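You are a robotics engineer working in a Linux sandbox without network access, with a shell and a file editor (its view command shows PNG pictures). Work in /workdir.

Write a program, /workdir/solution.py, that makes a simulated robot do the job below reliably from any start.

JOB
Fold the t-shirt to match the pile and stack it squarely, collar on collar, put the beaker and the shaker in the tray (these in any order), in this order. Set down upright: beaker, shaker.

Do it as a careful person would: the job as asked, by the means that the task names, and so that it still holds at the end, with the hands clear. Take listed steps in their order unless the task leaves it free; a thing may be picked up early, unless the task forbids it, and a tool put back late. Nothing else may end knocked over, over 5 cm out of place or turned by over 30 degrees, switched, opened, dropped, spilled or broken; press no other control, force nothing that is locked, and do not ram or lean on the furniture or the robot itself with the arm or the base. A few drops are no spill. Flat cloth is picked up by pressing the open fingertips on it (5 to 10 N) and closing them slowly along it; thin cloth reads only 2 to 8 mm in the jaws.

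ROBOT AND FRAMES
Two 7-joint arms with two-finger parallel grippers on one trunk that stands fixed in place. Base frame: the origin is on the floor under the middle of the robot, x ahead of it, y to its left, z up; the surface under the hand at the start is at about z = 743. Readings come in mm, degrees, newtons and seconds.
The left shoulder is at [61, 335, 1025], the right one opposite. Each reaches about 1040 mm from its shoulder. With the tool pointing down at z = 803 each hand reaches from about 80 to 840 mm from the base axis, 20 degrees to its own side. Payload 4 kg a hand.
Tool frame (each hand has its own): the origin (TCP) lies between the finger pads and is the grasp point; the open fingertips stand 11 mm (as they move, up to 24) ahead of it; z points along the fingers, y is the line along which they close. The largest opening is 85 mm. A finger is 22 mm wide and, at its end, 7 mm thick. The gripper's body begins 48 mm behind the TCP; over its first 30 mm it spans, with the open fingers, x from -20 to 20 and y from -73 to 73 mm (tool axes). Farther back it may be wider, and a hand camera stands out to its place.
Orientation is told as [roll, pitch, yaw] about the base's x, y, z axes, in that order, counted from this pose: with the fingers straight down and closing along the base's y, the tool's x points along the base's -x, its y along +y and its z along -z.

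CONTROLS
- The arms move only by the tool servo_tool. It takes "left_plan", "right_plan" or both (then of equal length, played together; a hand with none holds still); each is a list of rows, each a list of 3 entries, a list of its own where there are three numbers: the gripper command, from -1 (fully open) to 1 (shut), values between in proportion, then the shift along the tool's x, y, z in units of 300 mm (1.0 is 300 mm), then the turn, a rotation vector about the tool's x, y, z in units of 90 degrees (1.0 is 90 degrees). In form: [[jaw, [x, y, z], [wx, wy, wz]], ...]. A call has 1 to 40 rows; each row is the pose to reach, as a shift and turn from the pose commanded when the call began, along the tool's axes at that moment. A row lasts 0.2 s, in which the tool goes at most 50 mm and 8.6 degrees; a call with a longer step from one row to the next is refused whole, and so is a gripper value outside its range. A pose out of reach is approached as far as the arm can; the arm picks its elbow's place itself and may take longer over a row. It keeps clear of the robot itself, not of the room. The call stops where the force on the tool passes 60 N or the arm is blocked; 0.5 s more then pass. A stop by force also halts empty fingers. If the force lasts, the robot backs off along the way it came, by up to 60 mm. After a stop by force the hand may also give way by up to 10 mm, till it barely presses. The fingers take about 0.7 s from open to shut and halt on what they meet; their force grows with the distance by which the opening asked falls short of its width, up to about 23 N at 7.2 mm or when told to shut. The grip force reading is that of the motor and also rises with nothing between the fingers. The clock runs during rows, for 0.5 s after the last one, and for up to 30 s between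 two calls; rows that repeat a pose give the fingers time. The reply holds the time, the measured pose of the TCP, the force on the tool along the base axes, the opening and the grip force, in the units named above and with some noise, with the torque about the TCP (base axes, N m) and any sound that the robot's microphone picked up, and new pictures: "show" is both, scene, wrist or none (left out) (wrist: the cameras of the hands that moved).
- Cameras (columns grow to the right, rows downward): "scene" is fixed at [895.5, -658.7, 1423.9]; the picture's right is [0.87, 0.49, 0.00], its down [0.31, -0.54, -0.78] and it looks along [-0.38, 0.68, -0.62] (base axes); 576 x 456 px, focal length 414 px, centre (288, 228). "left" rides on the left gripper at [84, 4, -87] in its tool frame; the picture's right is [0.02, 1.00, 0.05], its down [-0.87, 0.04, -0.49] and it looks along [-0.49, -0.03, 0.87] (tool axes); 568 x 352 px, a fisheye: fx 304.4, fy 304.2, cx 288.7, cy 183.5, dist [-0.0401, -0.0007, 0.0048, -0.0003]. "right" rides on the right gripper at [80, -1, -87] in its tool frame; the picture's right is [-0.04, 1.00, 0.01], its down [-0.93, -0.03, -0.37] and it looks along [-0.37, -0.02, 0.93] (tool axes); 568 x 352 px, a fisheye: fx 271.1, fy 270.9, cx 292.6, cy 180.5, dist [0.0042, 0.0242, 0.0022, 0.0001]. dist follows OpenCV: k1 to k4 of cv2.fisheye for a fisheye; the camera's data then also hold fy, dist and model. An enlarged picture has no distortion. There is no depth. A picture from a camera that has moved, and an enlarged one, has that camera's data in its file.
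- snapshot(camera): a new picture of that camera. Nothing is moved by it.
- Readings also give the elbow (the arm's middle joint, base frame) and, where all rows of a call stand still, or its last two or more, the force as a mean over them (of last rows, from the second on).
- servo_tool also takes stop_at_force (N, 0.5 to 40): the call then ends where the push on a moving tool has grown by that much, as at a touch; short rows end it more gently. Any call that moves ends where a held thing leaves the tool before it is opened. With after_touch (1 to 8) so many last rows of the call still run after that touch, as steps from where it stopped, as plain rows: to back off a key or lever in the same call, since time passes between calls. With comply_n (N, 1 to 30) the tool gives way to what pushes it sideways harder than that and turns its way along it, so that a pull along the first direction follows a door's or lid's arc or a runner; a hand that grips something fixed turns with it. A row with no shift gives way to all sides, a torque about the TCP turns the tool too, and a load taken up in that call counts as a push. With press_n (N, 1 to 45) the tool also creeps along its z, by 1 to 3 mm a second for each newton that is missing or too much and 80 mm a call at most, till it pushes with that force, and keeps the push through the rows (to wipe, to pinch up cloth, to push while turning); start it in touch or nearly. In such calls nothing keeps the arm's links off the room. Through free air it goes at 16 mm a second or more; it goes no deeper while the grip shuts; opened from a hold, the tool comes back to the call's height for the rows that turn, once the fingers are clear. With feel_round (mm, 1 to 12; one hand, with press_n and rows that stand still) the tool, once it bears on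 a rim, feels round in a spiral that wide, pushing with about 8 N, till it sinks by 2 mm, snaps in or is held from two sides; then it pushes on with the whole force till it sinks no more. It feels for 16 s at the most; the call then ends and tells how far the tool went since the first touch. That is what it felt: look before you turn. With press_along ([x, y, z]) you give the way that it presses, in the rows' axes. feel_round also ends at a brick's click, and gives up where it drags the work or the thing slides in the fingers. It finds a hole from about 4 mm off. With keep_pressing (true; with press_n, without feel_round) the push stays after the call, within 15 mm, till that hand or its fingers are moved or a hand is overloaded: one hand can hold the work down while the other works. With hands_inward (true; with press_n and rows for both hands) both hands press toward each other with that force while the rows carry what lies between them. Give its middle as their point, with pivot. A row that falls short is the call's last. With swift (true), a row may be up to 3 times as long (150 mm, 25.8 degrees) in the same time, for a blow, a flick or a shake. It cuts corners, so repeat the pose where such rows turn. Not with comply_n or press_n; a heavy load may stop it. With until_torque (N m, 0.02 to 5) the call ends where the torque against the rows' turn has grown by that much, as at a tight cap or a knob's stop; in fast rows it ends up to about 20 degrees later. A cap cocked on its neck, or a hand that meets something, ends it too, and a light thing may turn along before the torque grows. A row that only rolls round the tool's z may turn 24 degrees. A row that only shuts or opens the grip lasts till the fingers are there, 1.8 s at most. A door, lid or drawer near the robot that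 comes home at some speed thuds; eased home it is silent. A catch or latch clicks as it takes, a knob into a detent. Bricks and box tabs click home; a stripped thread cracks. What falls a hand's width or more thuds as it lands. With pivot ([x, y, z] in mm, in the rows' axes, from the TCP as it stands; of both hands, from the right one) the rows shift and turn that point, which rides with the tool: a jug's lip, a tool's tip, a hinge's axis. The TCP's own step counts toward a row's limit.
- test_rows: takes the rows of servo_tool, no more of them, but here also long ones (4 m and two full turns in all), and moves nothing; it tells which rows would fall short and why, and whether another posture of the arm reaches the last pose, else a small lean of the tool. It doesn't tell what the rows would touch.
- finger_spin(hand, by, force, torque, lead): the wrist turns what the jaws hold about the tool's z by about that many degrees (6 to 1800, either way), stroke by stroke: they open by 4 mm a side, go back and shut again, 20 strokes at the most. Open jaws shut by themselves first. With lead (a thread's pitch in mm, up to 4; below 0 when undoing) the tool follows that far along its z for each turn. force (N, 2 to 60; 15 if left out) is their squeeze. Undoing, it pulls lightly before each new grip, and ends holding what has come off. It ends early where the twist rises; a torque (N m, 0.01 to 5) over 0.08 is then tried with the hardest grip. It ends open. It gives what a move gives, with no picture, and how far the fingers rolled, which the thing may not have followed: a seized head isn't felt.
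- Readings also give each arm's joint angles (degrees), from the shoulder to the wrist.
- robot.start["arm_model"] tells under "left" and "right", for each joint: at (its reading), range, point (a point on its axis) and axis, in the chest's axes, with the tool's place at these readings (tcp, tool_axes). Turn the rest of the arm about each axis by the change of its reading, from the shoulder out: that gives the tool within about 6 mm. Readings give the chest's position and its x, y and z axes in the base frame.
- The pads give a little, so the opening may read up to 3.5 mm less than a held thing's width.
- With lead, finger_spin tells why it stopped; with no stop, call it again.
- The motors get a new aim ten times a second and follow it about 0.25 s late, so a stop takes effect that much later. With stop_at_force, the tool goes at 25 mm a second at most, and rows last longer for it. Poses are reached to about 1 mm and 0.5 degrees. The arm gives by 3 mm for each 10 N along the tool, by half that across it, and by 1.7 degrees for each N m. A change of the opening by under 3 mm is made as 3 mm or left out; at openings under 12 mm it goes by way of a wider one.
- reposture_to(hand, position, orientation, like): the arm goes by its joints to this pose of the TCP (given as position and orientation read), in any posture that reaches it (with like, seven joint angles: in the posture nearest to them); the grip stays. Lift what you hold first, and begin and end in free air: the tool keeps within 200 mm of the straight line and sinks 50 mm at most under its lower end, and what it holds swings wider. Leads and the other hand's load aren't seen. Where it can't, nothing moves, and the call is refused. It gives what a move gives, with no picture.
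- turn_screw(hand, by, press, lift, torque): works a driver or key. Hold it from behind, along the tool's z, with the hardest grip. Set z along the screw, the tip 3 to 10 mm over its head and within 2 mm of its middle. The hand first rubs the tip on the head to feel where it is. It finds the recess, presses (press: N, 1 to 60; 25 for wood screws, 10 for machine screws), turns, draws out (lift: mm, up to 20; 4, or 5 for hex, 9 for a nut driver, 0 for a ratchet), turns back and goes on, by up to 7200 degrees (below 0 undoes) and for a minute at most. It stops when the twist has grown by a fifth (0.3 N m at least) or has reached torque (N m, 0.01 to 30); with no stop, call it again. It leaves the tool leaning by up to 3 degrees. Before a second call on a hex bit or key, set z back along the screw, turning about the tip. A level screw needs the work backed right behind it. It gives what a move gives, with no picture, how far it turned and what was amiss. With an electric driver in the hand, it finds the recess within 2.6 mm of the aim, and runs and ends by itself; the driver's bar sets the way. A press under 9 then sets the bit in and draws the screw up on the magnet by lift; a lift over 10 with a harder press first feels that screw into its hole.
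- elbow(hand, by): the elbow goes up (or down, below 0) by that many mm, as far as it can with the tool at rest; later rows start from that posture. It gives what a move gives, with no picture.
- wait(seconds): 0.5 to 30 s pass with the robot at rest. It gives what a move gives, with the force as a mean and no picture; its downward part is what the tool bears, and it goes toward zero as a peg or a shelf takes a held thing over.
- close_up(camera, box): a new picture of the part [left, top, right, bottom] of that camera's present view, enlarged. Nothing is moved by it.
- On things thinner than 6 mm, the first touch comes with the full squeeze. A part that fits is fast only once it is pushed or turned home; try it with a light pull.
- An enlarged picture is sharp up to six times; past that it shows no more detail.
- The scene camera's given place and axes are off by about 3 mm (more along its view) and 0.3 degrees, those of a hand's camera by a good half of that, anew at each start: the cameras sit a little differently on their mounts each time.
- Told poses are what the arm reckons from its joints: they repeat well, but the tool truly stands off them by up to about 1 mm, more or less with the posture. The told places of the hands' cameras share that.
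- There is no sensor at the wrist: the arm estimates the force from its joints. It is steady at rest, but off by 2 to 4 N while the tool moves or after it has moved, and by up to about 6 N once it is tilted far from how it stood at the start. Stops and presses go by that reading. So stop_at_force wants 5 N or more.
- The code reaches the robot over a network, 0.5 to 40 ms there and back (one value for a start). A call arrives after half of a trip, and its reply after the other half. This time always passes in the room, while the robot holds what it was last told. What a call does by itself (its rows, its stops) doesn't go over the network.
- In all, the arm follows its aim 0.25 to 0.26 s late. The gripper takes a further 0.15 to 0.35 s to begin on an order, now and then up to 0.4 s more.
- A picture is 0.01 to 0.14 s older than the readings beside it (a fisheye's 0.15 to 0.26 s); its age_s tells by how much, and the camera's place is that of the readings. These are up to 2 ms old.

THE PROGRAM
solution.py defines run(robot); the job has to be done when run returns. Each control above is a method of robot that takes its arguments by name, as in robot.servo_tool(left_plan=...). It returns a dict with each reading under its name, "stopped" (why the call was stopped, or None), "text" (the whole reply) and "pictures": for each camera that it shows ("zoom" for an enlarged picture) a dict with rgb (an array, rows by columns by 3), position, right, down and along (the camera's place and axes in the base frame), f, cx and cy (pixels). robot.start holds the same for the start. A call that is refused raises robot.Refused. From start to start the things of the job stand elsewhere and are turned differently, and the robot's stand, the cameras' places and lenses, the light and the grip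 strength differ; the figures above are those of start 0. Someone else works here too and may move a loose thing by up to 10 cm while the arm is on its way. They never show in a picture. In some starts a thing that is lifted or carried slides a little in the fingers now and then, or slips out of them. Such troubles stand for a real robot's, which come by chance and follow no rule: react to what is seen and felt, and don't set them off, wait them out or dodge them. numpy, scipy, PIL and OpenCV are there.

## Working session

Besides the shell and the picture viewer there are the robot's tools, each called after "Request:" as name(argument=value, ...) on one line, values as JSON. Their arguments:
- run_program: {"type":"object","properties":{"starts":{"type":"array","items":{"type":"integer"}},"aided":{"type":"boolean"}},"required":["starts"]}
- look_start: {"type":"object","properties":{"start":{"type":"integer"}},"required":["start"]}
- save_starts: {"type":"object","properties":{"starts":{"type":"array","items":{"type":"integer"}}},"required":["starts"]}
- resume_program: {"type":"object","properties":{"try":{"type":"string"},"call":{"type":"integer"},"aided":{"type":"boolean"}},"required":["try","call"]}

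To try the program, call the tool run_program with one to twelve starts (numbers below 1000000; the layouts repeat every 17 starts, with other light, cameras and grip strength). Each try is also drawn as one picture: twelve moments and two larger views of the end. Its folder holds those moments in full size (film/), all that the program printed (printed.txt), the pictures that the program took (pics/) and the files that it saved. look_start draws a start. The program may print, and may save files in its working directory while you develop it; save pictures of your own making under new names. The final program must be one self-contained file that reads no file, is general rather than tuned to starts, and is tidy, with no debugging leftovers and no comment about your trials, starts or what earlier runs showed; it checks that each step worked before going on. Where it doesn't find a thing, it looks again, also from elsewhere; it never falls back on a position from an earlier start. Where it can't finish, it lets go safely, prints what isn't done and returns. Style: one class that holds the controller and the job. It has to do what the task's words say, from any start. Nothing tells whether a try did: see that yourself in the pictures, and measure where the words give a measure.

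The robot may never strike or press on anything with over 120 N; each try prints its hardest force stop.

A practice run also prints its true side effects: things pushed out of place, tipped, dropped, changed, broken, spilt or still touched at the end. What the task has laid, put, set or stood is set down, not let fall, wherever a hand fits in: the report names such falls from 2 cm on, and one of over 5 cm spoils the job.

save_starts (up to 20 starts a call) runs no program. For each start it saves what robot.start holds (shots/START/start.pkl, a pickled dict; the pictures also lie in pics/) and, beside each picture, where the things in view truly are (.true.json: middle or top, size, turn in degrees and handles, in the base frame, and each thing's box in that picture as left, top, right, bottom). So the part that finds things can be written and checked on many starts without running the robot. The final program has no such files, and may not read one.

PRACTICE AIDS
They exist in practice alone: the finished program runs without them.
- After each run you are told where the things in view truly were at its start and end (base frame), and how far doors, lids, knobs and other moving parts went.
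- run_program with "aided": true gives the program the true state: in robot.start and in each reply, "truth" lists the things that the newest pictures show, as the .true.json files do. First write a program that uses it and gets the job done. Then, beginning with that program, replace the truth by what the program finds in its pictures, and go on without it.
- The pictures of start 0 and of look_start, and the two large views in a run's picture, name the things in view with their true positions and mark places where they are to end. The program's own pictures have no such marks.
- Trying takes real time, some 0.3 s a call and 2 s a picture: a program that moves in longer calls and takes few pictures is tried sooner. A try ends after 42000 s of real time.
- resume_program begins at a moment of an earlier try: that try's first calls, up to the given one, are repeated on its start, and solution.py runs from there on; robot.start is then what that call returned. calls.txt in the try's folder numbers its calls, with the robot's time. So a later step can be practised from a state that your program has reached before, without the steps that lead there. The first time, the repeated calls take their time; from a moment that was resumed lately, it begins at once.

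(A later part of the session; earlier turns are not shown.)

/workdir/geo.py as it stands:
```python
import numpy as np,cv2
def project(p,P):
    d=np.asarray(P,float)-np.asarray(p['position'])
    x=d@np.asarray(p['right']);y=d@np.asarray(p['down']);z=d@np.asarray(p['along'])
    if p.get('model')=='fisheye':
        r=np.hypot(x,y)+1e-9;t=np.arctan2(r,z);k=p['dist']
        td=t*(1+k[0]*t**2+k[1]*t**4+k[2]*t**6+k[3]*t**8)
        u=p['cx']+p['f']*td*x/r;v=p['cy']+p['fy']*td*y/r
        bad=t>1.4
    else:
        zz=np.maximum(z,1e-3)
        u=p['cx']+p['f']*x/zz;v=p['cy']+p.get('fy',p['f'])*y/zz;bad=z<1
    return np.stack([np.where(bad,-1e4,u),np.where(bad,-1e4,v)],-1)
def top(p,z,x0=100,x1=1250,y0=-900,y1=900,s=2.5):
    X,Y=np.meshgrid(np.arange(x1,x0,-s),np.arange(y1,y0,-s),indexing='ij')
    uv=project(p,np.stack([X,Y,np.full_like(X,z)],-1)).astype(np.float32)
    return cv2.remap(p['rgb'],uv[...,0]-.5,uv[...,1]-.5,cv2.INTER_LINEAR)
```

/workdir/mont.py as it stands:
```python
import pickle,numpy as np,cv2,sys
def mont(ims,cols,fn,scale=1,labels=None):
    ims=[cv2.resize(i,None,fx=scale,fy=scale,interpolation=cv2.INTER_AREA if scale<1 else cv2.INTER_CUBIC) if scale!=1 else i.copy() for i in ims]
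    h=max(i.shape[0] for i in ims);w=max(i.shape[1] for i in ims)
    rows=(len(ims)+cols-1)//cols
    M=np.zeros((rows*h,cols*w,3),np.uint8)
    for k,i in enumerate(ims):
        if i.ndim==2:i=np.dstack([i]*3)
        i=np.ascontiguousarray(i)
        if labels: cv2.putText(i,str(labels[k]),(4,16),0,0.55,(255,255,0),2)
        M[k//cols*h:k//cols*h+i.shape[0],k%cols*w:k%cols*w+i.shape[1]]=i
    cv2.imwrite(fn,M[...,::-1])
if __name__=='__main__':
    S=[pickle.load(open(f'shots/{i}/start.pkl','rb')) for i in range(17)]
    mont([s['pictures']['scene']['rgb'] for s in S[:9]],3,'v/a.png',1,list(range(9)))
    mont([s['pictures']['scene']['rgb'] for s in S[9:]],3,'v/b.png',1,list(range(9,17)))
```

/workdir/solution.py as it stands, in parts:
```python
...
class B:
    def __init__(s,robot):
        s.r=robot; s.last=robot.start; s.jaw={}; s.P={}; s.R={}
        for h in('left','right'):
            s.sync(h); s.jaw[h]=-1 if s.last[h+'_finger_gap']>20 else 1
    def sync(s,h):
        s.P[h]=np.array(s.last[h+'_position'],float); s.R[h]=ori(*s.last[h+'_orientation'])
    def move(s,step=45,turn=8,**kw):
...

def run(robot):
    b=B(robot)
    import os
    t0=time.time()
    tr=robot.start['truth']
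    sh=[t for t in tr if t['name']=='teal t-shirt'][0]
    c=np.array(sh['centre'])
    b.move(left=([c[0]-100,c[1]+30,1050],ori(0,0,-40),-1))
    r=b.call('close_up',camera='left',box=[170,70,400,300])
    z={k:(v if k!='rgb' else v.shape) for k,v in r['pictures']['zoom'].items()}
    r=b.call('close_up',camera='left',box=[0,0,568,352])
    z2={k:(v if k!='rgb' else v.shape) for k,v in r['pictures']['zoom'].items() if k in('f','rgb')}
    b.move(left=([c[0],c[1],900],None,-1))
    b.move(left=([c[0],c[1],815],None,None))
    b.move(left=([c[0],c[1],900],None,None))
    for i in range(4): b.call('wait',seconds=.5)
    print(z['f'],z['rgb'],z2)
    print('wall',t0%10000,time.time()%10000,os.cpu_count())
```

View /workdir/v/a.png

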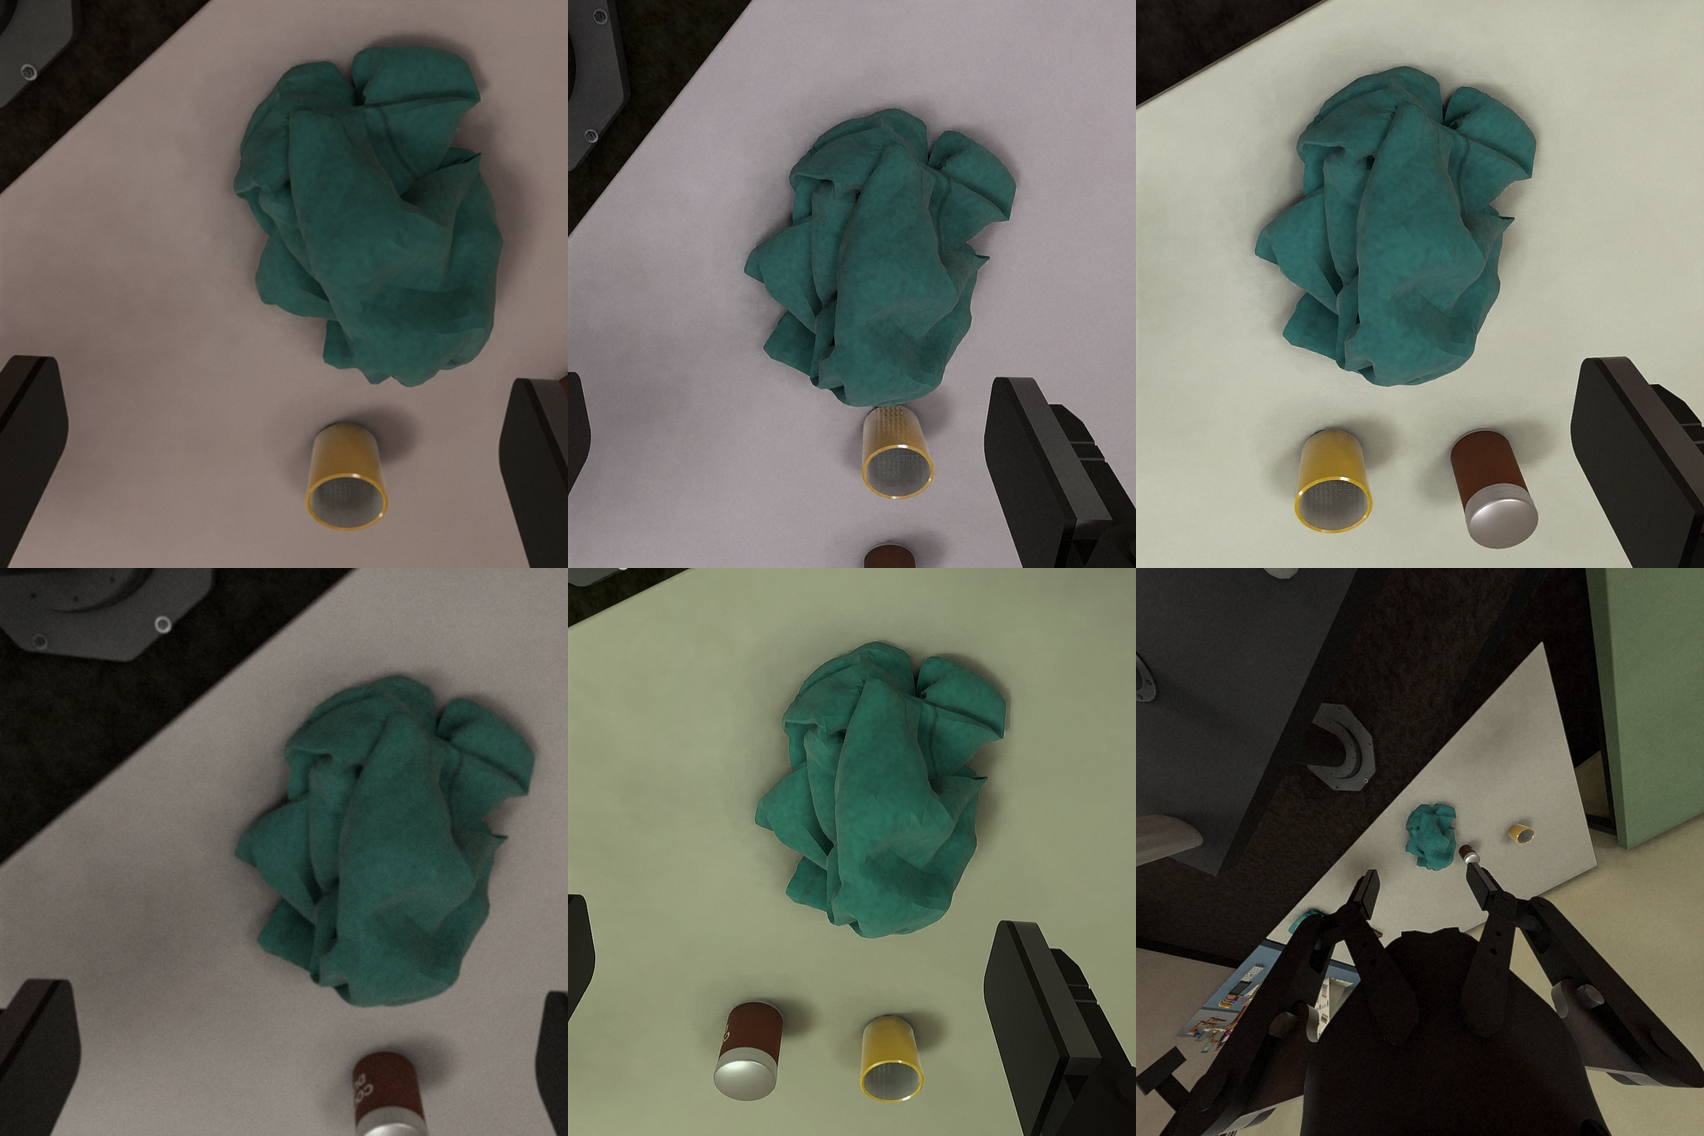

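```bash
cd /workdir; mkdir -p src
cat > src/00_head.py <<'E'
"""Fold a crumpled t-shirt onto its pile, then stand the beaker and the shaker in the tray.

Lengths are in mm and angles in degrees, in the base frame. A hand's pose is the vector
[x, y, z, turn, lean, roll, gap] of its fingertips. With all angles zero the fingers point
down and close along y, with the camera on the far side; turn is about the vertical, lean
tips the fingers toward the camera's side and roll tips them along their closing line.
"""
import cv2
import numpy as np
from scipy import ndimage
from scipy.optimize import least_squares
from scipy.spatial import cKDTree
from scipy.spatial.transform import Rotation

HANDS = ("left", "right")
SIDE = {"left": 1, "right": -1}
OTHER = {"left": "right", "right": "left"}
X, Y, Z, TURN, LEAN, ROLL, GAP = range(7)
OPEN = 85.0                 # widest opening of the jaws
TIP = 24.0                  # shut fingertips ahead of the TCP
TABLE_GUESS = 743.0         # told height of the table, refined by touch
DEPTH = 600.0               # how far beyond the table's near edge the hands may work
CELL = 2.0                  # cell size of the maps of the table
MAP_ORIGIN = np.array([100.0, -1000.0])
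MAP_SHAPE = (550, 1000)


class Trouble(Exception):
    """A step did not work out."""


def unit(vector):
    return np.asarray(vector, float) / (np.linalg.norm(vector) + 1e-9)


def heading(angle):
    return np.array([np.cos(np.radians(angle)), np.sin(np.radians(angle))])


def bearing(vector):
    return float(np.degrees(np.arctan2(vector[1], vector[0])))


def left_of(vector):
    return np.array([-vector[1], vector[0]])


def wrap(angle, period=360.0):
    return (angle + period / 2) % period - period / 2


def distance(a, b):
    return float(np.linalg.norm(np.subtract(a, b)))


def pose(xy, z, turn=0.0, lean=0.0, roll=0.0, gap=0.0):
    return np.array([xy[0], xy[1], z, turn, lean, roll, gap], float)


def changed(old, xy=None, z=None, turn=None, lean=None, roll=None, gap=None, up=0.0):
    """A copy of a pose with some of its entries replaced."""
    new = np.array(old, float)
    if xy is not None:
        new[:2] = xy
    for index, value in ((Z, z), (TURN, turn), (LEAN, lean), (ROLL, roll), (GAP, gap)):
        if value is not None:
            new[index] = value
    new[Z] += up
    return new


def tool_axes(at):
    angles = [at[TURN], -at[LEAN], at[ROLL]]
    return Rotation.from_euler("ZYX", angles, degrees=True).as_matrix() * [1, -1, -1]


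def to_cells(points):
    return (np.asarray(points, float)[..., :2] - MAP_ORIGIN) / CELL


def to_points(cells):
    return np.asarray(cells, float) * CELL + MAP_ORIGIN


def sample(layer, points):
    """The values of a map at points of the table."""
    cells = np.clip(np.rint(to_cells(points)).astype(int), 0, np.array(MAP_SHAPE) - 1)
    return layer[cells[..., 0], cells[..., 1]]


def disc(radius):
    size = 2 * int(round(radius / CELL)) + 1
    return cv2.getStructuringElement(cv2.MORPH_ELLIPSE, (size, size))


def morph(mask, operation, radius):
    return cv2.morphologyEx(mask.astype(np.uint8), operation, disc(radius)) > 0


def blobs(mask, least_area):
    """The connected parts of a map that cover at least that area, largest first."""
    count, labels, stats, _ = cv2.connectedComponentsWithStats(mask.astype(np.uint8))
    areas = stats[:, cv2.CC_STAT_AREA] * CELL ** 2
    return [labels == k for k in sorted(range(1, count), key=lambda k: -areas[k])
            if areas[k] >= least_area]


def outline(mask):
    """The outer border of a map's largest part, counter-clockwise seen from above."""
    contours, _ = cv2.findContours(mask.astype(np.uint8), cv2.RETR_EXTERNAL, cv2.CHAIN_APPROX_NONE)
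    return to_points(max(contours, key=cv2.contourArea)[:, 0, ::-1])


def middle(mask):
    return to_points(np.argwhere(mask).mean(0))


GRID = to_points(np.moveaxis(np.indices(MAP_SHAPE), 0, -1)).astype(np.float32)


def project(picture, points):
    """Pixel columns and rows of base-frame points in a pinhole or fisheye picture."""
    axes = np.array([picture["right"], picture["down"], picture["along"]], np.float32)
    local = (points - np.asarray(picture["position"], np.float32)) @ axes.T
    x, y, z = np.moveaxis(local, -1, 0)
    if picture.get("model") == "fisheye":
        radius = np.hypot(x, y) + 1e-6
        angle = np.arctan2(radius, z)
        scale = angle * np.polyval(np.float32([*picture["dist"][::-1], 1]), angle ** 2) / radius
    else:
        scale = 1 / np.maximum(z, 1e-3)
    columns = picture["cx"] - 0.5 + picture["f"] * x * scale
    rows = picture["cy"] - 0.5 + picture.get("fy", picture["f"]) * y * scale
    return np.where(z > 1, columns, -9).astype(np.float32), rows.astype(np.float32)


E
cat > src/20_motion.py <<'E'
class Job:
    """The controller of both arms and the steps of the job."""

    def __init__(self, robot):
        self.robot = robot
        self.reading = robot.start
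        self.table_z = TABLE_GUESS
        self.at = {hand: self.measured_pose(hand) for hand in HANDS}
        chest = np.array(robot.start["chest position"])
        model = robot.start["arm_model"]
        self.shoulder = {hand: chest + [*model[hand]["point"][0][:2], 0] for hand in HANDS}
        joints = np.array(model["left"]["point"])
        self.upper_arm = distance(joints[1], joints[3])
        self.forearm = distance(joints[3], joints[5])
        self.hand_length = distance(joints[5], model["left"]["tcp"]) + TIP

    # ------------------------------------------------------------------ motion

    def measured_frame(self, hand):
        """The TCP and the tool's axes as last read."""
        turn = Rotation.from_euler("xyz", self.reading[hand + "_orientation"], degrees=True)
        return np.array(self.reading[hand + "_position"], float), turn.as_matrix() * [-1, 1, -1]

    def measured_pose(self, hand):
        tcp, axes = self.measured_frame(hand)
        turn, lean, roll = Rotation.from_matrix(axes * [1, -1, -1]).as_euler("ZYX", degrees=True)
        return np.array([*(tcp + TIP * axes[:, 2]), turn, -lean, roll, self.gap(hand)])

    def gap(self, hand):
        return self.reading[hand + "_finger_gap"]

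    def force(self, hand):
        return np.array(self.reading.get(hand + "_mean force", self.reading[hand + "_force"]))

    def azimuth(self, hand, xy):
        return bearing(np.subtract(xy[:2], self.shoulder[hand][:2]))

    def joints_for(self, hand, at):
        """Joint angles of the elbow-up posture for a pose, and how far it is from full stretch."""
        axes = tool_axes(at)
        wrist = at[:3] - self.hand_length * axes[:, 2] - self.shoulder[hand]
        span, a, b = np.linalg.norm(wrist), self.upper_arm, self.forearm
        bend = np.degrees(np.arccos(np.clip((span ** 2 - a * a - b * b) / (2 * a * b), -1, 1)))
        rise = np.degrees(np.arccos(np.clip((span ** 2 + a * a - b * b) / (2 * a * span), -1, 1)))
        swing, pitch = bearing(wrist), np.degrees(np.arccos(wrist[2] / span)) - rise
        forearm = Rotation.from_euler("ZY", [swing, pitch + bend], degrees=True).as_matrix()
        local = forearm.T @ (axes * [-1, -1, 1])
        twist, spin = bearing(local[:, 2]), bearing([-local[2, 0], local[2, 1]])
        flex = np.degrees(np.arccos(np.clip(local[2, 2], -1, 1)))
        side = SIDE[hand]
        return np.array([-side * swing, pitch, 0, bend, side * twist, flex, side * spin]), a + b - span

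    def ease(self, hand, at):
        """Least margin of a pose to the arm's limits, in degrees or the like; below 0: out of reach."""
        joints, slack = self.joints_for(hand, at)
        return min((slack - 12) / 3, 141 - joints[3], 125 - abs(joints[4]), 113 - joints[5],
                   joints[5] - 10, 165 - abs(joints[6]))

    def move(self, speed=240.0, spin=42.0, **options):
        """Lead the hands through lists of poses (left=..., right=...), in step with each other.

        Other options go to servo_tool. Returns why the move was stopped, or None.
        """
        paths = {hand: np.vstack([self.at[hand], options.pop(hand)])
                 for hand in HANDS if hand in options}
        rows = {hand: [] for hand in paths}
        for leg in range(max(len(path) for path in paths.values()) - 1):
            ends = {hand: path[np.minimum([leg, leg + 1], len(path) - 1)]
                    for hand, path in paths.items()}
            seconds = 0.1
            for first, last in ends.values():
                turn, lean, roll = np.abs(last - first)[TURN:GAP]
                angle = np.hypot(turn + roll, lean)
                way = distance(first[:3], last[:3]) + TIP * np.radians(angle)
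                seconds = max(seconds, way / speed, angle / spin)
            count = int(np.ceil(seconds / 0.2 - 1e-6))
            for hand, (first, last) in ends.items():
                rows[hand] += list(np.linspace(first, last, count + 1)[1:])
        if speed > 245 or spin > 42:
            options["swift"] = True
        while any(rows.values()):
            count = min(self.rows_in_one_call(hand, poses) for hand, poses in rows.items())
            stopped = self.play({hand: poses[:count] for hand, poses in rows.items()}, **options)
            if stopped:
                return stopped
            rows = {hand: poses[count:] for hand, poses in rows.items()}
        return None

    def rows_in_one_call(self, hand, poses):
        turned = np.abs(np.array(poses[:40]) - self.at[hand])[:, TURN:GAP].sum(1)
        return int(np.argmax(turned > 170)) if turned.max() > 170 else len(turned)

    def play(self, rows, **options):
        """One call of servo_tool through the given poses."""
        for hand, poses in rows.items():
            axes = tool_axes(self.at[hand])
            tcp = self.at[hand][:3] - TIP * axes[:, 2]
            plan = []
            for at in poses:
                goal = tool_axes(at)
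                shift = axes.T @ (at[:3] - TIP * goal[:, 2] - tcp)
                turn = Rotation.from_matrix(axes.T @ goal).as_rotvec(degrees=True)
                jaw = float(np.clip(1 - 2 * at[GAP] / OPEN, -1, 1))
                plan.append([jaw, (shift / 300).tolist(), (turn / 90).tolist()])
            options[hand + "_plan"] = plan
        self.reading = self.robot.servo_tool(**options)
        for hand, poses in rows.items():
            self.note_pose(hand, poses[-1])
        return self.reading["stopped"]

    def note_pose(self, hand, asked):
        """Take the measured pose as the hand's own, with the opening that was asked for."""
        at = self.measured_pose(hand)
        self.at[hand] = changed(at, turn=asked[TURN] + wrap(at[TURN] - asked[TURN]), gap=asked[GAP])

    def arrived(self, hand, goal):
        miss = self.at[hand] - goal
        return np.linalg.norm(miss[:3]) < 8 and np.abs(miss[TURN:GAP]).max() < 4

    def reposture(self, hand, goal):
        """Go to a pose by the joints, into the elbow-up posture."""
        axes = tool_axes(goal)
        angles = Rotation.from_matrix(axes * [-1, 1, -1]).as_euler("xyz", degrees=True)
        try:
            self.reading = self.robot.reposture_to(
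                hand=hand, position=(goal[:3] - TIP * axes[:, 2]).tolist(),
                orientation=angles.tolist(), like=self.joints_for(hand, goal)[0].tolist())
        except self.robot.Refused:
            return False
        self.note_pose(hand, changed(goal, gap=self.at[hand][GAP]))
        return self.arrived(hand, goal)

    def rest(self, seconds=0.5):
        self.reading = self.robot.wait(seconds=seconds)

E
cat > dbg.py <<'E'


# ---------------------------------------------------------------- debug harness
import time as _time, pickle as _pickle, traceback as _tb, sys as _sys
np.set_printoptions(precision=1, suppress=True, linewidth=200)
_LOG = open('log.txt', 'w', buffering=1)
_T0 = _time.time()
def log(*a): print(*a, file=_LOG)
def I(v): return str(np.rint(np.asarray(v, float)).astype(int).tolist()).replace(' ', '')
class Spy:
    def __init__(s, robot):
        s.r = robot; s.start = robot.start; s.Refused = robot.Refused; s.n = 0; s.truth = {}; s.job = None
        s.take(robot.start); s.meta = []
    def take(s, r):
        for t in r.get('truth') or []:
            if t['name'] == 'tray' and 'top' not in t: continue
            if t['name'].startswith('folded') and t['name'] in s.truth and t['centre'][2] < s.truth[t['name']]['centre'][2] - 8: continue
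            s.truth[t['name']] = t
    def __getattr__(s, name):
        def call(**kw):
            f = _sys._getframe(1); who = []
            while f and len(who) < 3:
                if f.f_code.co_name not in ('play', 'move', 'wrapped') and not f.f_code.co_name.startswith('<'): who.append(f.f_code.co_name)
                f = f.f_back
            try: r = getattr(s.r, name)(**kw)
            except s.Refused as e:
                log('  REFUSED', name, who, str(e)[:300]); raise
            s.n += 1; s.take(r)
            o = f'#{s.n} {name[:5]} {"<".join(who)} w{_time.time()-_T0:.0f}'
            if 'left_position' in r:
                o += f' t{r["time"]}'
                old = s.job.reading; s.job.reading = r
                for h in HANDS:
                    if h + '_plan' in kw or kw.get('hand') == h or name == 'wait':
                        m = s.job.measured_pose(h)
                        o += f' {h[0].upper()}{I(m[:2])} h{m[2]-s.job.table_z:.1f} {I(m[3:6])} g{m[6]} F{s.job.force(h)} j{I(r[h+"_joint angles"])}'
                s.job.reading = old
                if r['stopped']: o += ' STOP ' + str(r['stopped'])[:200]
                for k in r:
                    if 'sound' in k or 'heard' in k: o += f' {k}:{r[k]}'
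            log(o)
            sh = [t for t in r.get('truth') or [] if t['name'] == 'teal t-shirt']
            if r.get('pictures'):
                s.meta.append(dict(n=s.n, who=who, camera=kw.get('camera'), at={h: s.job.at[h].copy() for h in HANDS}, z=s.job.table_z, shirt=sh[0] if sh else None))
                _pickle.dump(s.meta, open('meta.pkl', 'wb'))
            if sh:
                o = f'      shirt {I(sh[0]["own_corners"])} neck{I(sh[0]["neck"])} open{sh[0]["lies_open"]} top{sh[0]["top_z"]-s.job.table_z:.0f}'
                if o != s.__dict__.get('lastsh'): log(o)
                s.lastsh = o
            return r
        return call
def save_map(name, rgb, marks=(), lines=()):
    im = np.ascontiguousarray(np.clip(rgb * 200, 0, 255).astype(np.uint8))
    for k, L in enumerate(lines):
        cv2.polylines(im, [np.rint(to_cells(L)[:, ::-1]).astype(np.int32)], True, [(255, 0, 0), (0, 0, 255), (255, 0, 255)][k % 3], 1)
    for k, p in enumerate(marks):
        cv2.circle(im, tuple(int(c) for c in to_cells(p)[::-1]), 4, [(255, 0, 0), (255, 255, 0), (255, 0, 255), (0, 0, 255)][k % 4], -1)
    cv2.imwrite(name + '.jpg', im[::-1, ::-1, ::-1], [cv2.IMWRITE_JPEG_QUALITY, 93])
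def run(robot):
    spy = Spy(robot)
    job = Dev(spy); spy.job = job
    try: job.main()
    except Exception:
        log(_tb.format_exc()); print(_tb.format_exc()[-300:])
    log('END', f'w{_time.time()-_T0:.0f} cpu{_time.process_time():.0f}')
E
cat > build.py <<'E'
import sys,glob
s=''.join(open(f).read() for f in sorted(glob.glob('src/*.py')))
if len(sys.argv)>1:
    if '\ndef run(robot)' in s: s=s[:s.index('\ndef run(robot)')]
    s+=open('dbg.py').read()+''.join(open(f).read() for f in sys.argv[1:])
compile(s,'solution.py','exec')
open('solution.py','w').write(s)
E
cat > e1.py <<'E'
class Dev(Job):
    def main(s):
        for h in HANDS:
            g=pose([450,330*SIDE[h]],1200,0,15,0,85)
            log('want',I(s.joints_for(h,g)[0]))
            log(s.reposture(h,g))
        for lean,x,z in((2,480,1180),(35,600,1280)):
            s.move(**{h:pose([x,330*SIDE[h]],z,0,lean,0,85) for h in HANDS},show='wrist')
        s.move(left=pose([600,330],1280,0,35,0,0),show='wrist')
        s.robot.close_up(camera='left',box=[90,0,480,230])
        s.robot.close_up(camera='right',box=[90,0,480,230])
        T=s.robot.truth
        p=(np.array(T['teal t-shirt']['centre'])+T['folded teal t-shirt']['centre'])[:2]/2+[40,0]
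        s.table_z=T['beaker']['foot_top_z'][0]
        h='right'
        for gap,lean in((0,0),(40,0),(60,0),(85,0),(40,30)):
            g=pose(p,s.table_z+15,20,lean,0,gap)
            log('want',I(s.joints_for(h,g)[0]))
            s.move(right=[changed(g,up=150 if gap==0 else 0),g],speed=600,spin=100)
            s.rest()
            s.move(right=changed(g,up=-40),stop_at_force=7,speed=12)
            s.rest()
            s.move(right=g)
            s.move(right=[g]*10,press_n=8)
            s.rest()
            s.move(right=g)
        log(s.reading['text'])
E
python3 build.py e1.py
```

```text
(no output)
```

Request:
run_program(starts=[1,2,7], aided=true)

```text
start 1: the program ran to its end; ended at 77 s after 47 calls; force stops 0; side effects: none; picture: runs/004_start1/film.png
truly, at the start (base frame, mm): teal t-shirt middle [473.0, 432.0, 777.0], its own corners (two of the hem, then the upper outer ends) [[442.0, 395.0, 745.0], [461.0, 459.0, 745.0], [468.0, 529.0, 745.0], [489.0, 356.0, 744.0]], the middle of its top edge [474.0, 470.0, 795.0], 18% lying open; beaker middle [609.0, 349.0, 771.0], turned 33.0 degrees; tray top [759.0, -273.0, 748.0], turned -65.0 degrees; shaker middle [740.0, 248.0, 782.0], turned 101.0 degrees; folded teal t-shirt middle [545.0, -305.0, 774.0], turned -81.0 degrees; folded teal t-shirt middle [554.0, -299.0, 753.0], turned -84.0 degrees
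truly, at the end (base frame, mm): teal t-shirt middle [473.0, 432.0, 777.0], its own corners (two of the hem, then the upper outer ends) [[442.0, 395.0, 745.0], [461.0, 459.0, 745.0], [468.0, 529.0, 745.0], [489.0, 356.0, 744.0]], the middle of its top edge [474.0, 470.0, 795.0], 18% lying open; beaker middle [609.0, 349.0, 771.0], turned 33.0 degrees; tray top [759.0, -273.0, 748.0], turned -65.0 degrees; shaker middle [740.0, 248.0, 782.0], turned 101.0 degrees; folded teal t-shirt middle [554.0, -299.0, 753.0], turned -84.0 degrees; folded teal t-shirt middle [545.0, -305.0, 774.0], turned -81.0 degrees; tray middle [759.0, -273.0, 751.0], turned -65.0 degrees

start 2: the program ran to its end; ended at 76 s after 47 calls; force stops 0; side effects: none; picture: runs/004_start2/film.png
truly, at the start (base frame, mm): teal t-shirt middle [582.0, 338.0, 764.0], its own corners (two of the hem, then the upper outer ends) [[553.0, 299.0, 732.0], [569.0, 363.0, 732.0], [574.0, 433.0, 732.0], [602.0, 262.0, 732.0]], the middle of its top edge [582.0, 376.0, 783.0], 19% lying open; beaker middle [707.0, 174.0, 760.0], turned 42.0 degrees; tray top [606.0, -423.0, 736.0], turned -102.0 degrees; shaker middle [795.0, 263.0, 771.0], turned 44.0 degrees; folded teal t-shirt middle [424.0, -380.0, 762.0], turned -99.0 degrees; folded teal t-shirt middle [437.0, -377.0, 741.0], turned -102.0 degrees
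truly, at the end (base frame, mm): teal t-shirt middle [582.0, 338.0, 764.0], its own corners (two of the hem, then the upper outer ends) [[553.0, 299.0, 732.0], [569.0, 363.0, 732.0], [574.0, 433.0, 732.0], [602.0, 262.0, 732.0]], the middle of its top edge [582.0, 376.0, 783.0], 19% lying open; beaker middle [707.0, 174.0, 760.0], turned 42.0 degrees; tray top [606.0, -423.0, 736.0], turned -102.0 degrees; shaker middle [795.0, 263.0, 771.0], turned 44.0 degrees; folded teal t-shirt middle [437.0, -377.0, 741.0], turned -102.0 degrees; folded teal t-shirt middle [424.0, -380.0, 762.0], turned -99.0 degrees; tray middle [606.0, -423.0, 738.0], turned -102.0 degrees

start 7: the program ran to its end; ended at 77 s after 47 calls; force stops 0; side effects: none; picture: runs/004_start7/film.png
truly, at the start (base frame, mm): teal t-shirt middle [377.0, 420.0, 778.0], its own corners (two of the hem, then the upper outer ends) [[368.0, 372.0, 746.0], [354.0, 437.0, 746.0], [329.0, 503.0, 746.0], [428.0, 360.0, 746.0]], the middle of its top edge [361.0, 454.0, 797.0], 19% lying open; beaker middle [536.0, 270.0, 775.0], turned 18.0 degrees; tray top [665.0, -284.0, 750.0], turned -75.0 degrees; shaker middle [641.0, 426.0, 781.0], turned 69.0 degrees; folded teal t-shirt middle [477.0, -355.0, 776.0], turned -78.0 degrees; folded teal t-shirt middle [488.0, -346.0, 755.0], turned -81.0 degrees
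truly, at the end (base frame, mm): teal t-shirt middle [377.0, 420.0, 778.0], its own corners (two of the hem, then the upper outer ends) [[368.0, 372.0, 746.0], [354.0, 437.0, 746.0], [329.0, 503.0, 746.0], [428.0, 360.0, 746.0]], the middle of its top edge [361.0, 454.0, 797.0], 19% lying open; beaker middle [536.0, 270.0, 775.0], turned 18.0 degrees; tray top [665.0, -284.0, 750.0], turned -75.0 degrees; shaker middle [641.0, 426.0, 781.0], turned 69.0 degrees; tray middle [665.0, -284.0, 752.0], turned -75.0 degrees; folded teal t-shirt middle [488.0, -346.0, 755.0], turned -81.0 degrees; folded teal t-shirt middle [477.0, -355.0, 776.0], turned -78.0 degrees
```

```bash
cd /workdir; sed -E 's/ main<run[a-z_<]* w[0-9]+//; s/R\[5[0-9]+,6[0-9]\]//' runs/004_start1/log.txt | head -57 | awk 'NR>14{sub(/ j\[[^]]*\]/,"")}1'| cut -c1-200; for i in 2 7; do head -6 runs/004_start$i/log.txt | cut -c1-160;grep wait runs/004_start$i/log.txt | sed -E 's/.* h/h/; s/ j.*//; s/\[20[^g]*//' | tr '\n' ' '; done;  python3 -c "
import cv2,glob
from mont import mont
f=sorted(glob.glob('runs/004_start2/pics/00[3-7]*.png'));print(f)
mont([cv2.imread(x)[...,::-1] for x in f],4,'v/a.png',0.7)"
```

```text
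want [0,0,0,76,0,89,0]
#1 repos reposture<main<run w5 t7.4 L[451,330] h456.8 [0,15,0] g85.3 F[-2.  -0.3  1.4] j[11,0,11,76,0,89,0]
      shirt [[442,395,745],[461,459,745],[468,529,745],[489,356,744]] neck[474,470,795] open0.18 top109
True
want [0,0,0,76,0,89,0]
#2 repos reposture<main<run w10 t15.4 R[450,-330] h456.9 [0,15,0] g85.3 F[0.1 0.5 0. ] j[2,0,2,76,0,89,0]
True
#3 servo t16.4 L[479,330] h437.0 [0,2,0] g85.3 F[ 0.1 -0.6 -0.4] j[8,14,13,61,-4,103,3] R[480,-330] h437.0 [0,2,0] g85.3 F[-1.   0.2  0.7] j[2,14,3,61,-1,103,1]
#4 servo t17.8 L[600,330] h537.3 [0,35,0] g85.3 F[-3.8  0.4 -1.3] j[10,8,12,61,-3,77,2] R[599,-330] h537.6 [0,35,0] g85.3 F[-1.2 -0.6  0.8] j[2,8,3,62,-1,76,0]
#5 servo t19.0 L[600,330] h537.0 [0,35,0] g0.0 F[-1.9  0.2  0.4] j[9,7,12,63,-3,75,2]
#6 close
#7 close
want [39,58,0,62,0,60,-19]
#8 servo t21.2  h15.3 [20,0,0] g0.0 F[-1.3  0.9  1.1] j[35,58,-9,62,9,60,-24]
#9 wait rest<main<run w20 t22.2 L[600,330] h537.0 [0,35,0] g0.0 F[-1.6  0.6 -0.1]  h13.5 [20,0,0] g0.0 F[-1.6  1.1  0.1] j[34,58,-9,62,9,60,-24]
#10 servo t24.5  h0.2 [20,0,0] g0.0 F[-1.4  0.8  2. ] STOP stopped in row 9 (right hand): the force on the tool changed by as much as was asked; the commanded pose now lies on the row's line, as far a
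#11 wait rest<main<run w22 t25.6 L[600,330] h537.0 [0,35,0] g0.0 F[-1.8  1.  -0.1]  h0.2 [20,0,0] g0.0 F[-1.2  1.1  1.4] j[35,59,-9,63,9,58,-24]
#12 servo t26.3  h15.2 [20,0,0] g0.0 F[-0.5  1.3  0.5]
#13 servo t28.8  h0.0 [20,0,0] g0.0 F[-1.7  0.9  3.7]
#14 wait rest<main<run w26 t29.9 L[599,330] h537.1 [0,35,0] g0.0 F[-1.7  1.1 -0.2]  h0.0 [20,0,0] g0.0 F[-3.2 -0.1  8.3] j[35,60,-9,62,9,59,-24]
#15 servo t30.6  h11.6 [20,0,0] g0.0 F[-1.   0.9  0.3]
want [39,58,0,62,0,60,-19]
#16 servo t32.0  h14.6 [20,0,0] g39.9 F[-0.9  0.9  0.2]
#17 wait rest<main<run w28 t33.1 L[600,330] h537.0 [0,35,0] g0.0 F[-1.8  1.3 -0.5]  h14.7 [20,0,0] g39.9 F[-1.   0.9  0.3] j[35,58,-9,62,9,60,-24]
#18 servo t35.6  h-1.0 [20,0,0] g39.9 F[-0.1  0.9  1.3] STOP stopped in row 10 (right hand): the force on the tool changed by as much as was asked; the commanded pose now lies on the row's line, as fa
#19 wait rest<main<run w31 t36.7 L[600,330] h537.0 [0,35,0] g0.0 F[-1.6  1.1 -0.6]  h-1.0 [20,0,0] g39.9 F[-0.   0.8  1.3] j[35,60,-8,62,9,59,-24]
#20 servo t37.5  h14.2 [20,0,0] g39.9 F[0.  0.7 0.4]
#21 servo t40.0  h-1.1 [20,0,0] g39.9 F[-0.7  0.3  3. ]
#22 wait rest<main<run w34 t41.1 L[599,330] h537.1 [0,35,0] g0.0 F[-1.6  1.2 -0.6]  h-1.1 [20,0,0] g39.9 F[-1.6 -0.4  6.7] j[35,60,-8,63,9,58,-24]
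#23 servo t41.8  h11.1 [20,0,0] g39.9 F[-0.2 -0.1  0.1]
want [39,58,0,62,0,60,-19]
#24 servo t43.3  h15.3 [20,0,0] g60.1 F[-0.8 -0.2  0. ]
#25 wait rest<main<run w37 t44.3 L[600,330] h537.0 [0,35,0] g0.0 F[-1.6  1.  -0.4]  h15.2 [20,0,0] g60.1 F[-0.9 -0.2 -0. ] j[35,58,-8,62,8,60,-24]
#26 servo t47.1  h-4.5 [20,0,0] g60.1 F[-1.2  0.5  1.7] STOP stopped in row 11 (right hand): the force on the tool changed by as much as was asked; the commanded pose now lies on the row's line, as fa
#27 wait rest<main<run w40 t48.1 L[600,330] h537.0 [0,35,0] g0.0 F[-1.6  0.8 -0.4]  h-4.5 [20,0,0] g60.1 F[-1.1  0.6  1.4] j[35,60,-8,63,8,58,-24]
#28 servo t49.1  h15.2 [20,0,0] g60.1 F[-0.5 -0.1 -0.2]
#29 servo t51.7  h-4.8 [20,0,0] g60.5 F[-1.4 -0.3  3.9]
#30 wait rest<main<run w43 t52.7 L[599,330] h537.1 [0,35,0] g0.0 F[-1.5  0.7 -0.6]  h-4.8 [20,0,0] g60.5 F[-2.8 -1.4  8.2] j[35,60,-8,63,8,58,-24]
#31 servo t53.4  h10.2 [20,0,0] g60.1 F[-0.7 -0.2 -0.4]
want [39,58,0,62,0,60,-19]
#32 servo t54.9  h16.0 [20,0,0] g84.8 F[-0.1 -0.5 -1.2]
#33 wait rest<main<run w46 t55.9 L[600,330] h537.0 [0,35,0] g0.0 F[-1.5  0.6 -0.5]  h16.1 [20,0,0] g84.8 F[-0.1 -0.5 -1.2] j[35,58,-8,62,8,60,-24]
#34 servo t59.5  h-12.6 [20,0,0] g84.8 F[-0.5  0.8  1.6] STOP stopped in row 15 (right hand): the force on the tool changed by as much as was asked; the commanded pose now lies on the row's line, as f
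#35 wait rest<main<run w49 t60.5 L[600,330] h537.0 [0,35,0] g0.0 F[-1.5  0.6 -0.5]  h-12.5 [20,0,0] g84.8 F[-0.4  0.9  1.5] j[35,60,-8,63,8,57,-24]
#36 servo t61.3  h14.4 [20,0,0] g84.8 F[-0.9  0.5 -0.1]
#37 servo t63.8  h-6.6 [20,0,0] g84.8 F[-0.7  0.7  1.3]
#38 wait rest<main<run w53 t64.8 L[600,330] h537.0 [0,35,0] g0.0 F[-1.6  0.5 -0.3]  h-6.4 [20,0,0] g84.8 F[-0.4  0.5  1.5] j[35,60,-8,62,8,58,-24]
#39 servo t65.6  h14.4 [20,0,0] g84.8 F[0.1 0.1 0.1]
want [45,47,0,101,71,13,-92]
#40 servo t67.5  h15.4 [20,30,0] g40.3 F[-1.   1.   1.5]
#41 wait rest<main<run w56 t68.5 L[599,330] h537.0 [0,35,0] g0.0 F[-2.2  0.5  0.3]  h15.1 [20,30,0] g40.3 F[-1.   1.1  1.5] j[54,47,13,101,31,7,-57]
#42 servo t70.6  h4.7 [20,30,0] g40.3 F[-1.6  0.3  2.2] STOP stopped in row 8 (right hand): the force on the tool changed by as much as was asked; the commanded pose now lies on the row's line, as far
#43 wait rest<main<run w58 t71.6 L[600,330] h537.0 [0,35,0] g0.0 F[-2.4  0.1  0.7]  h4.7 [20,30,0] g40.3 F[-1.5  0.3  2.2] j[55,48,15,102,31,5,-57]
#44 servo t72.3  h14.7 [20,30,0] g40.3 F[-0.5  0.1  1. ]
#45 servo t74.9  h4.6 [20,30,0] g40.7 F[-1.2 -0.6  2.9]
#46 wait rest<main<run w61 t75.9 L[599,330] h537.1 [0,35,0] g0.0 F[-2.3  0.2  0.8]  h4.6 [20,30,0] g40.7 F[-2.2 -2.   5.5] j[54,49,14,101,30,5,-57]
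#47 servo t76.6  h12.4 [20,30,0] g40.3 F[ 0.4 -0.7  0.3]
want [0,0,0,76,0,89,0]
#1 repos reposture<main<run w5 t7.1 L[450,330] h457.2 [0,15,0] g85.2 F[ 1.1  3.6 -0.5] j[-5,0,-5,76,0,89,0]
      shirt [[553,299,732],[569,363,732],[574,433,732],[602,262,732]] neck[582,376,783] open0.19 top97
True
want [0,0,0,76,0,89,0]
#2 repos reposture<main<run w10 t15.0 R[450,-330] h457.5 [0,15,0] g85.2 F[-0.7  1.4 -1. ] j[-8,0,-8,76,0,89,0]
h15.1 g0.0 F[-1.4 -0.8 -2. ] h-0.2 g0.0 F[-0.1 -0.9  0.9] h-0.6 g0.0 F[-3.7 -2.2  8.4] h15.4 g40.0 F[-0.6 -0.1 -0.3] h-1.8 g40.0 F[-1.6 -1.4  0.1] h-2.0 g40.4 F[-3.5 -4.8  7.4] h15.8 g60.0 F[-0.9 -0.8 -3.7] h-5.5 g60.0 F[ 1.5 -1.8  1.1] h-5.6 g60.8 F[-4.6 -3.   8.8] h15.0 g84.8 F[-1.2 -2.5 -2.5] h-13.5 g85.2 F[-3.  -1.5 -1.9] h-13.6 g85.6 F[-3.9 -1.3  6.8] h15.2 g40.4 F[-1.9  0.3 -1.4] h3.7 g40.4 F[-2.1  0.7  0.3] h3.8 g40.4 F[-3.7 -0.8  2.9] want [0,0,0,76,0,89,0]
#1 repos reposture<main<run w5 t7.5 L[450,330] h457.0 [0,15,0] g85.2 F[0.9 0.8 0.2] j[-17,0,-16,76,0,89,0]
      shirt [[368,372,746],[354,437,746],[329,503,746],[428,360,746]] neck[361,454,797] open0.19 top111
True
want [0,0,0,76,0,89,0]
#2 repos reposture<main<run w10 t15.3 R[450,-330] h457.4 [0,15,0] g85.2 F[-1.1 -0.5 -0.6] j[4,0,4,76,0,89,0]
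h16.0 g0.0 F[-2.2  0.8 -1.2] h0.1 g0.0 F[-1.9 -1.   1.5] h0.0 g0.0 F[-3.8 -3.7  8. ] h15.7 g40.0 F[-1.2 -1.3 -1.8] h-1.6 g40.0 F[-1.1 -0.3  0. ] h-1.8 g40.3 F[-2.7 -3.1  7.9] h15.1 g60.1 F[-0.8 -0.2 -1.6] h-5.1 g60.1 F[-0.8 -0.8  1.4] h-5.3 g60.5 F[-2.4 -1.5  8. ] h15.2 g84.9 F[-1.3 -0.1 -0.8] h-13.1 g84.9 F[-1.8 -0.1  1.5] h-13.3 g85.6 F[-3.7 -1.8  7.9] h15.2 g40.3 F[-0.9 -0.5  0.1] h4.1 g40.3 F[-1.6 -1.4  1.6] h3.9 g40.3 F[-2.3 -1.8  3.7] ['runs/004_start2/pics/005_left.png', 'runs/004_start2/pics/005_right.png', 'runs/004_start2/pics/006_left.png', 'runs/004_start2/pics/006_right.png', 'runs/004_start2/pics/007_left.png']
```

View /workdir/v/a.png

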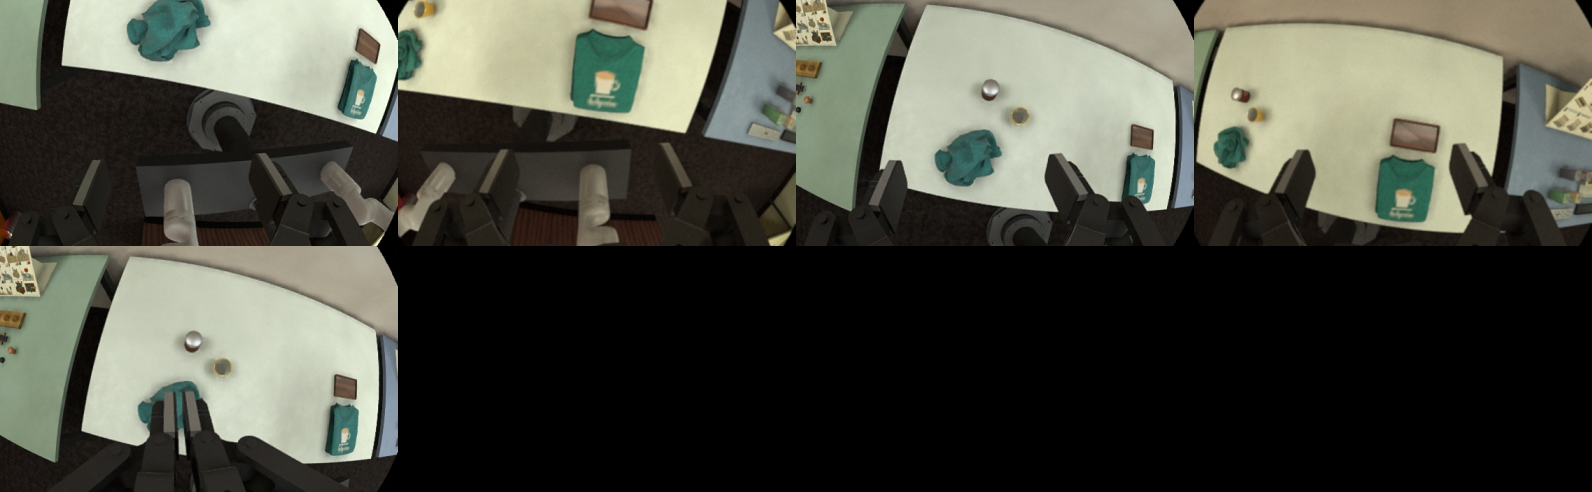

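```bash
cd /workdir
cat > t1.py <<'E'
import pickle,json,numpy as np,cv2
from geo import *
im=np.full((700,900,3),255,np.uint8)
col={'beaker':(0,200,255),'shaker':(0,0,255),'tray':(40,90,140),'teal t-shirt':(150,150,0)}
for i in range(17):
    s=pickle.load(open(f'shots/{i}/start.pkl','rb'))
    for c in('left','right'):
        p=s['pictures'][c];rgb=p['rgb'].astype(float)
        t=top(p,743,450,800,-400,400,5).reshape(-1,3).astype(float);t=t[t[:,0]>np.percentile(t[:,0],70)];w=np.median(t,0)
        for t in json.load(open(f'shots/{i}/pics/000_{c}.true.json'))['things']:
            if t['name'] not in col: continue
            if 'box' in t: l,tp,r,b=[max(0,x) for x in t['box']]
            else:
                u,v=project(p,t['top']).astype(int);l,tp,r,b=max(u-8,0),v-8,u+8,v+8
            q=(rgb[tp:b,l:r].reshape(-1,3)+2)/w
            q=q[q.max(1)>0.12]
            if not len(q): continue
            q=q[np.random.randint(len(q),size=300)]
            for x in q:
                cv2.circle(im,(int(300+250*np.log(x[1]/x[0])),int(200-300*np.log(x[2]/x[1]))),1,col[t['name']],-1)
for a in np.arange(-1,2.5,.25): cv2.line(im,(int(300+250*a),0),(int(300+250*a),700),(0,0,0) if a==0 else(200,200,200),1)
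for a in np.arange(-1.5,1,.25): cv2.line(im,(0,int(200-300*a)),(900,int(200-300*a)),(0,0,0) if a==0 else(200,200,200),1)
cv2.imwrite('v/a.png',im)
E
python3 t1.py
```

```text
Traceback (most recent call last):
  File "/workdir/t1.py", line 14, in <module>
    u,v=project(p,t['top']).astype(int);l,tp,r,b=max(u-8,0),v-8,u+8,v+8
                  ~^^^^^^^
KeyError: 'top'
```

View /workdir/v/a.png

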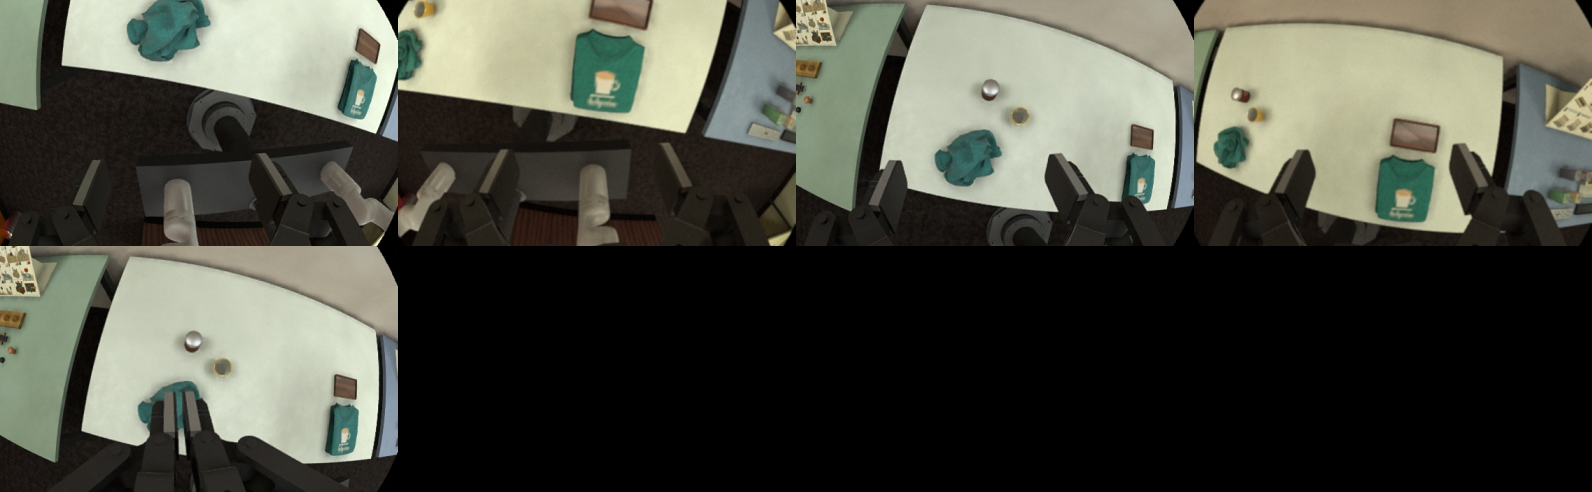

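```bash
cd /workdir; sed -i "s/t\['top'\])/t.get('top',t.get('centre')))/" t1.py; python3 t1.py
```

```text
(no output)
```

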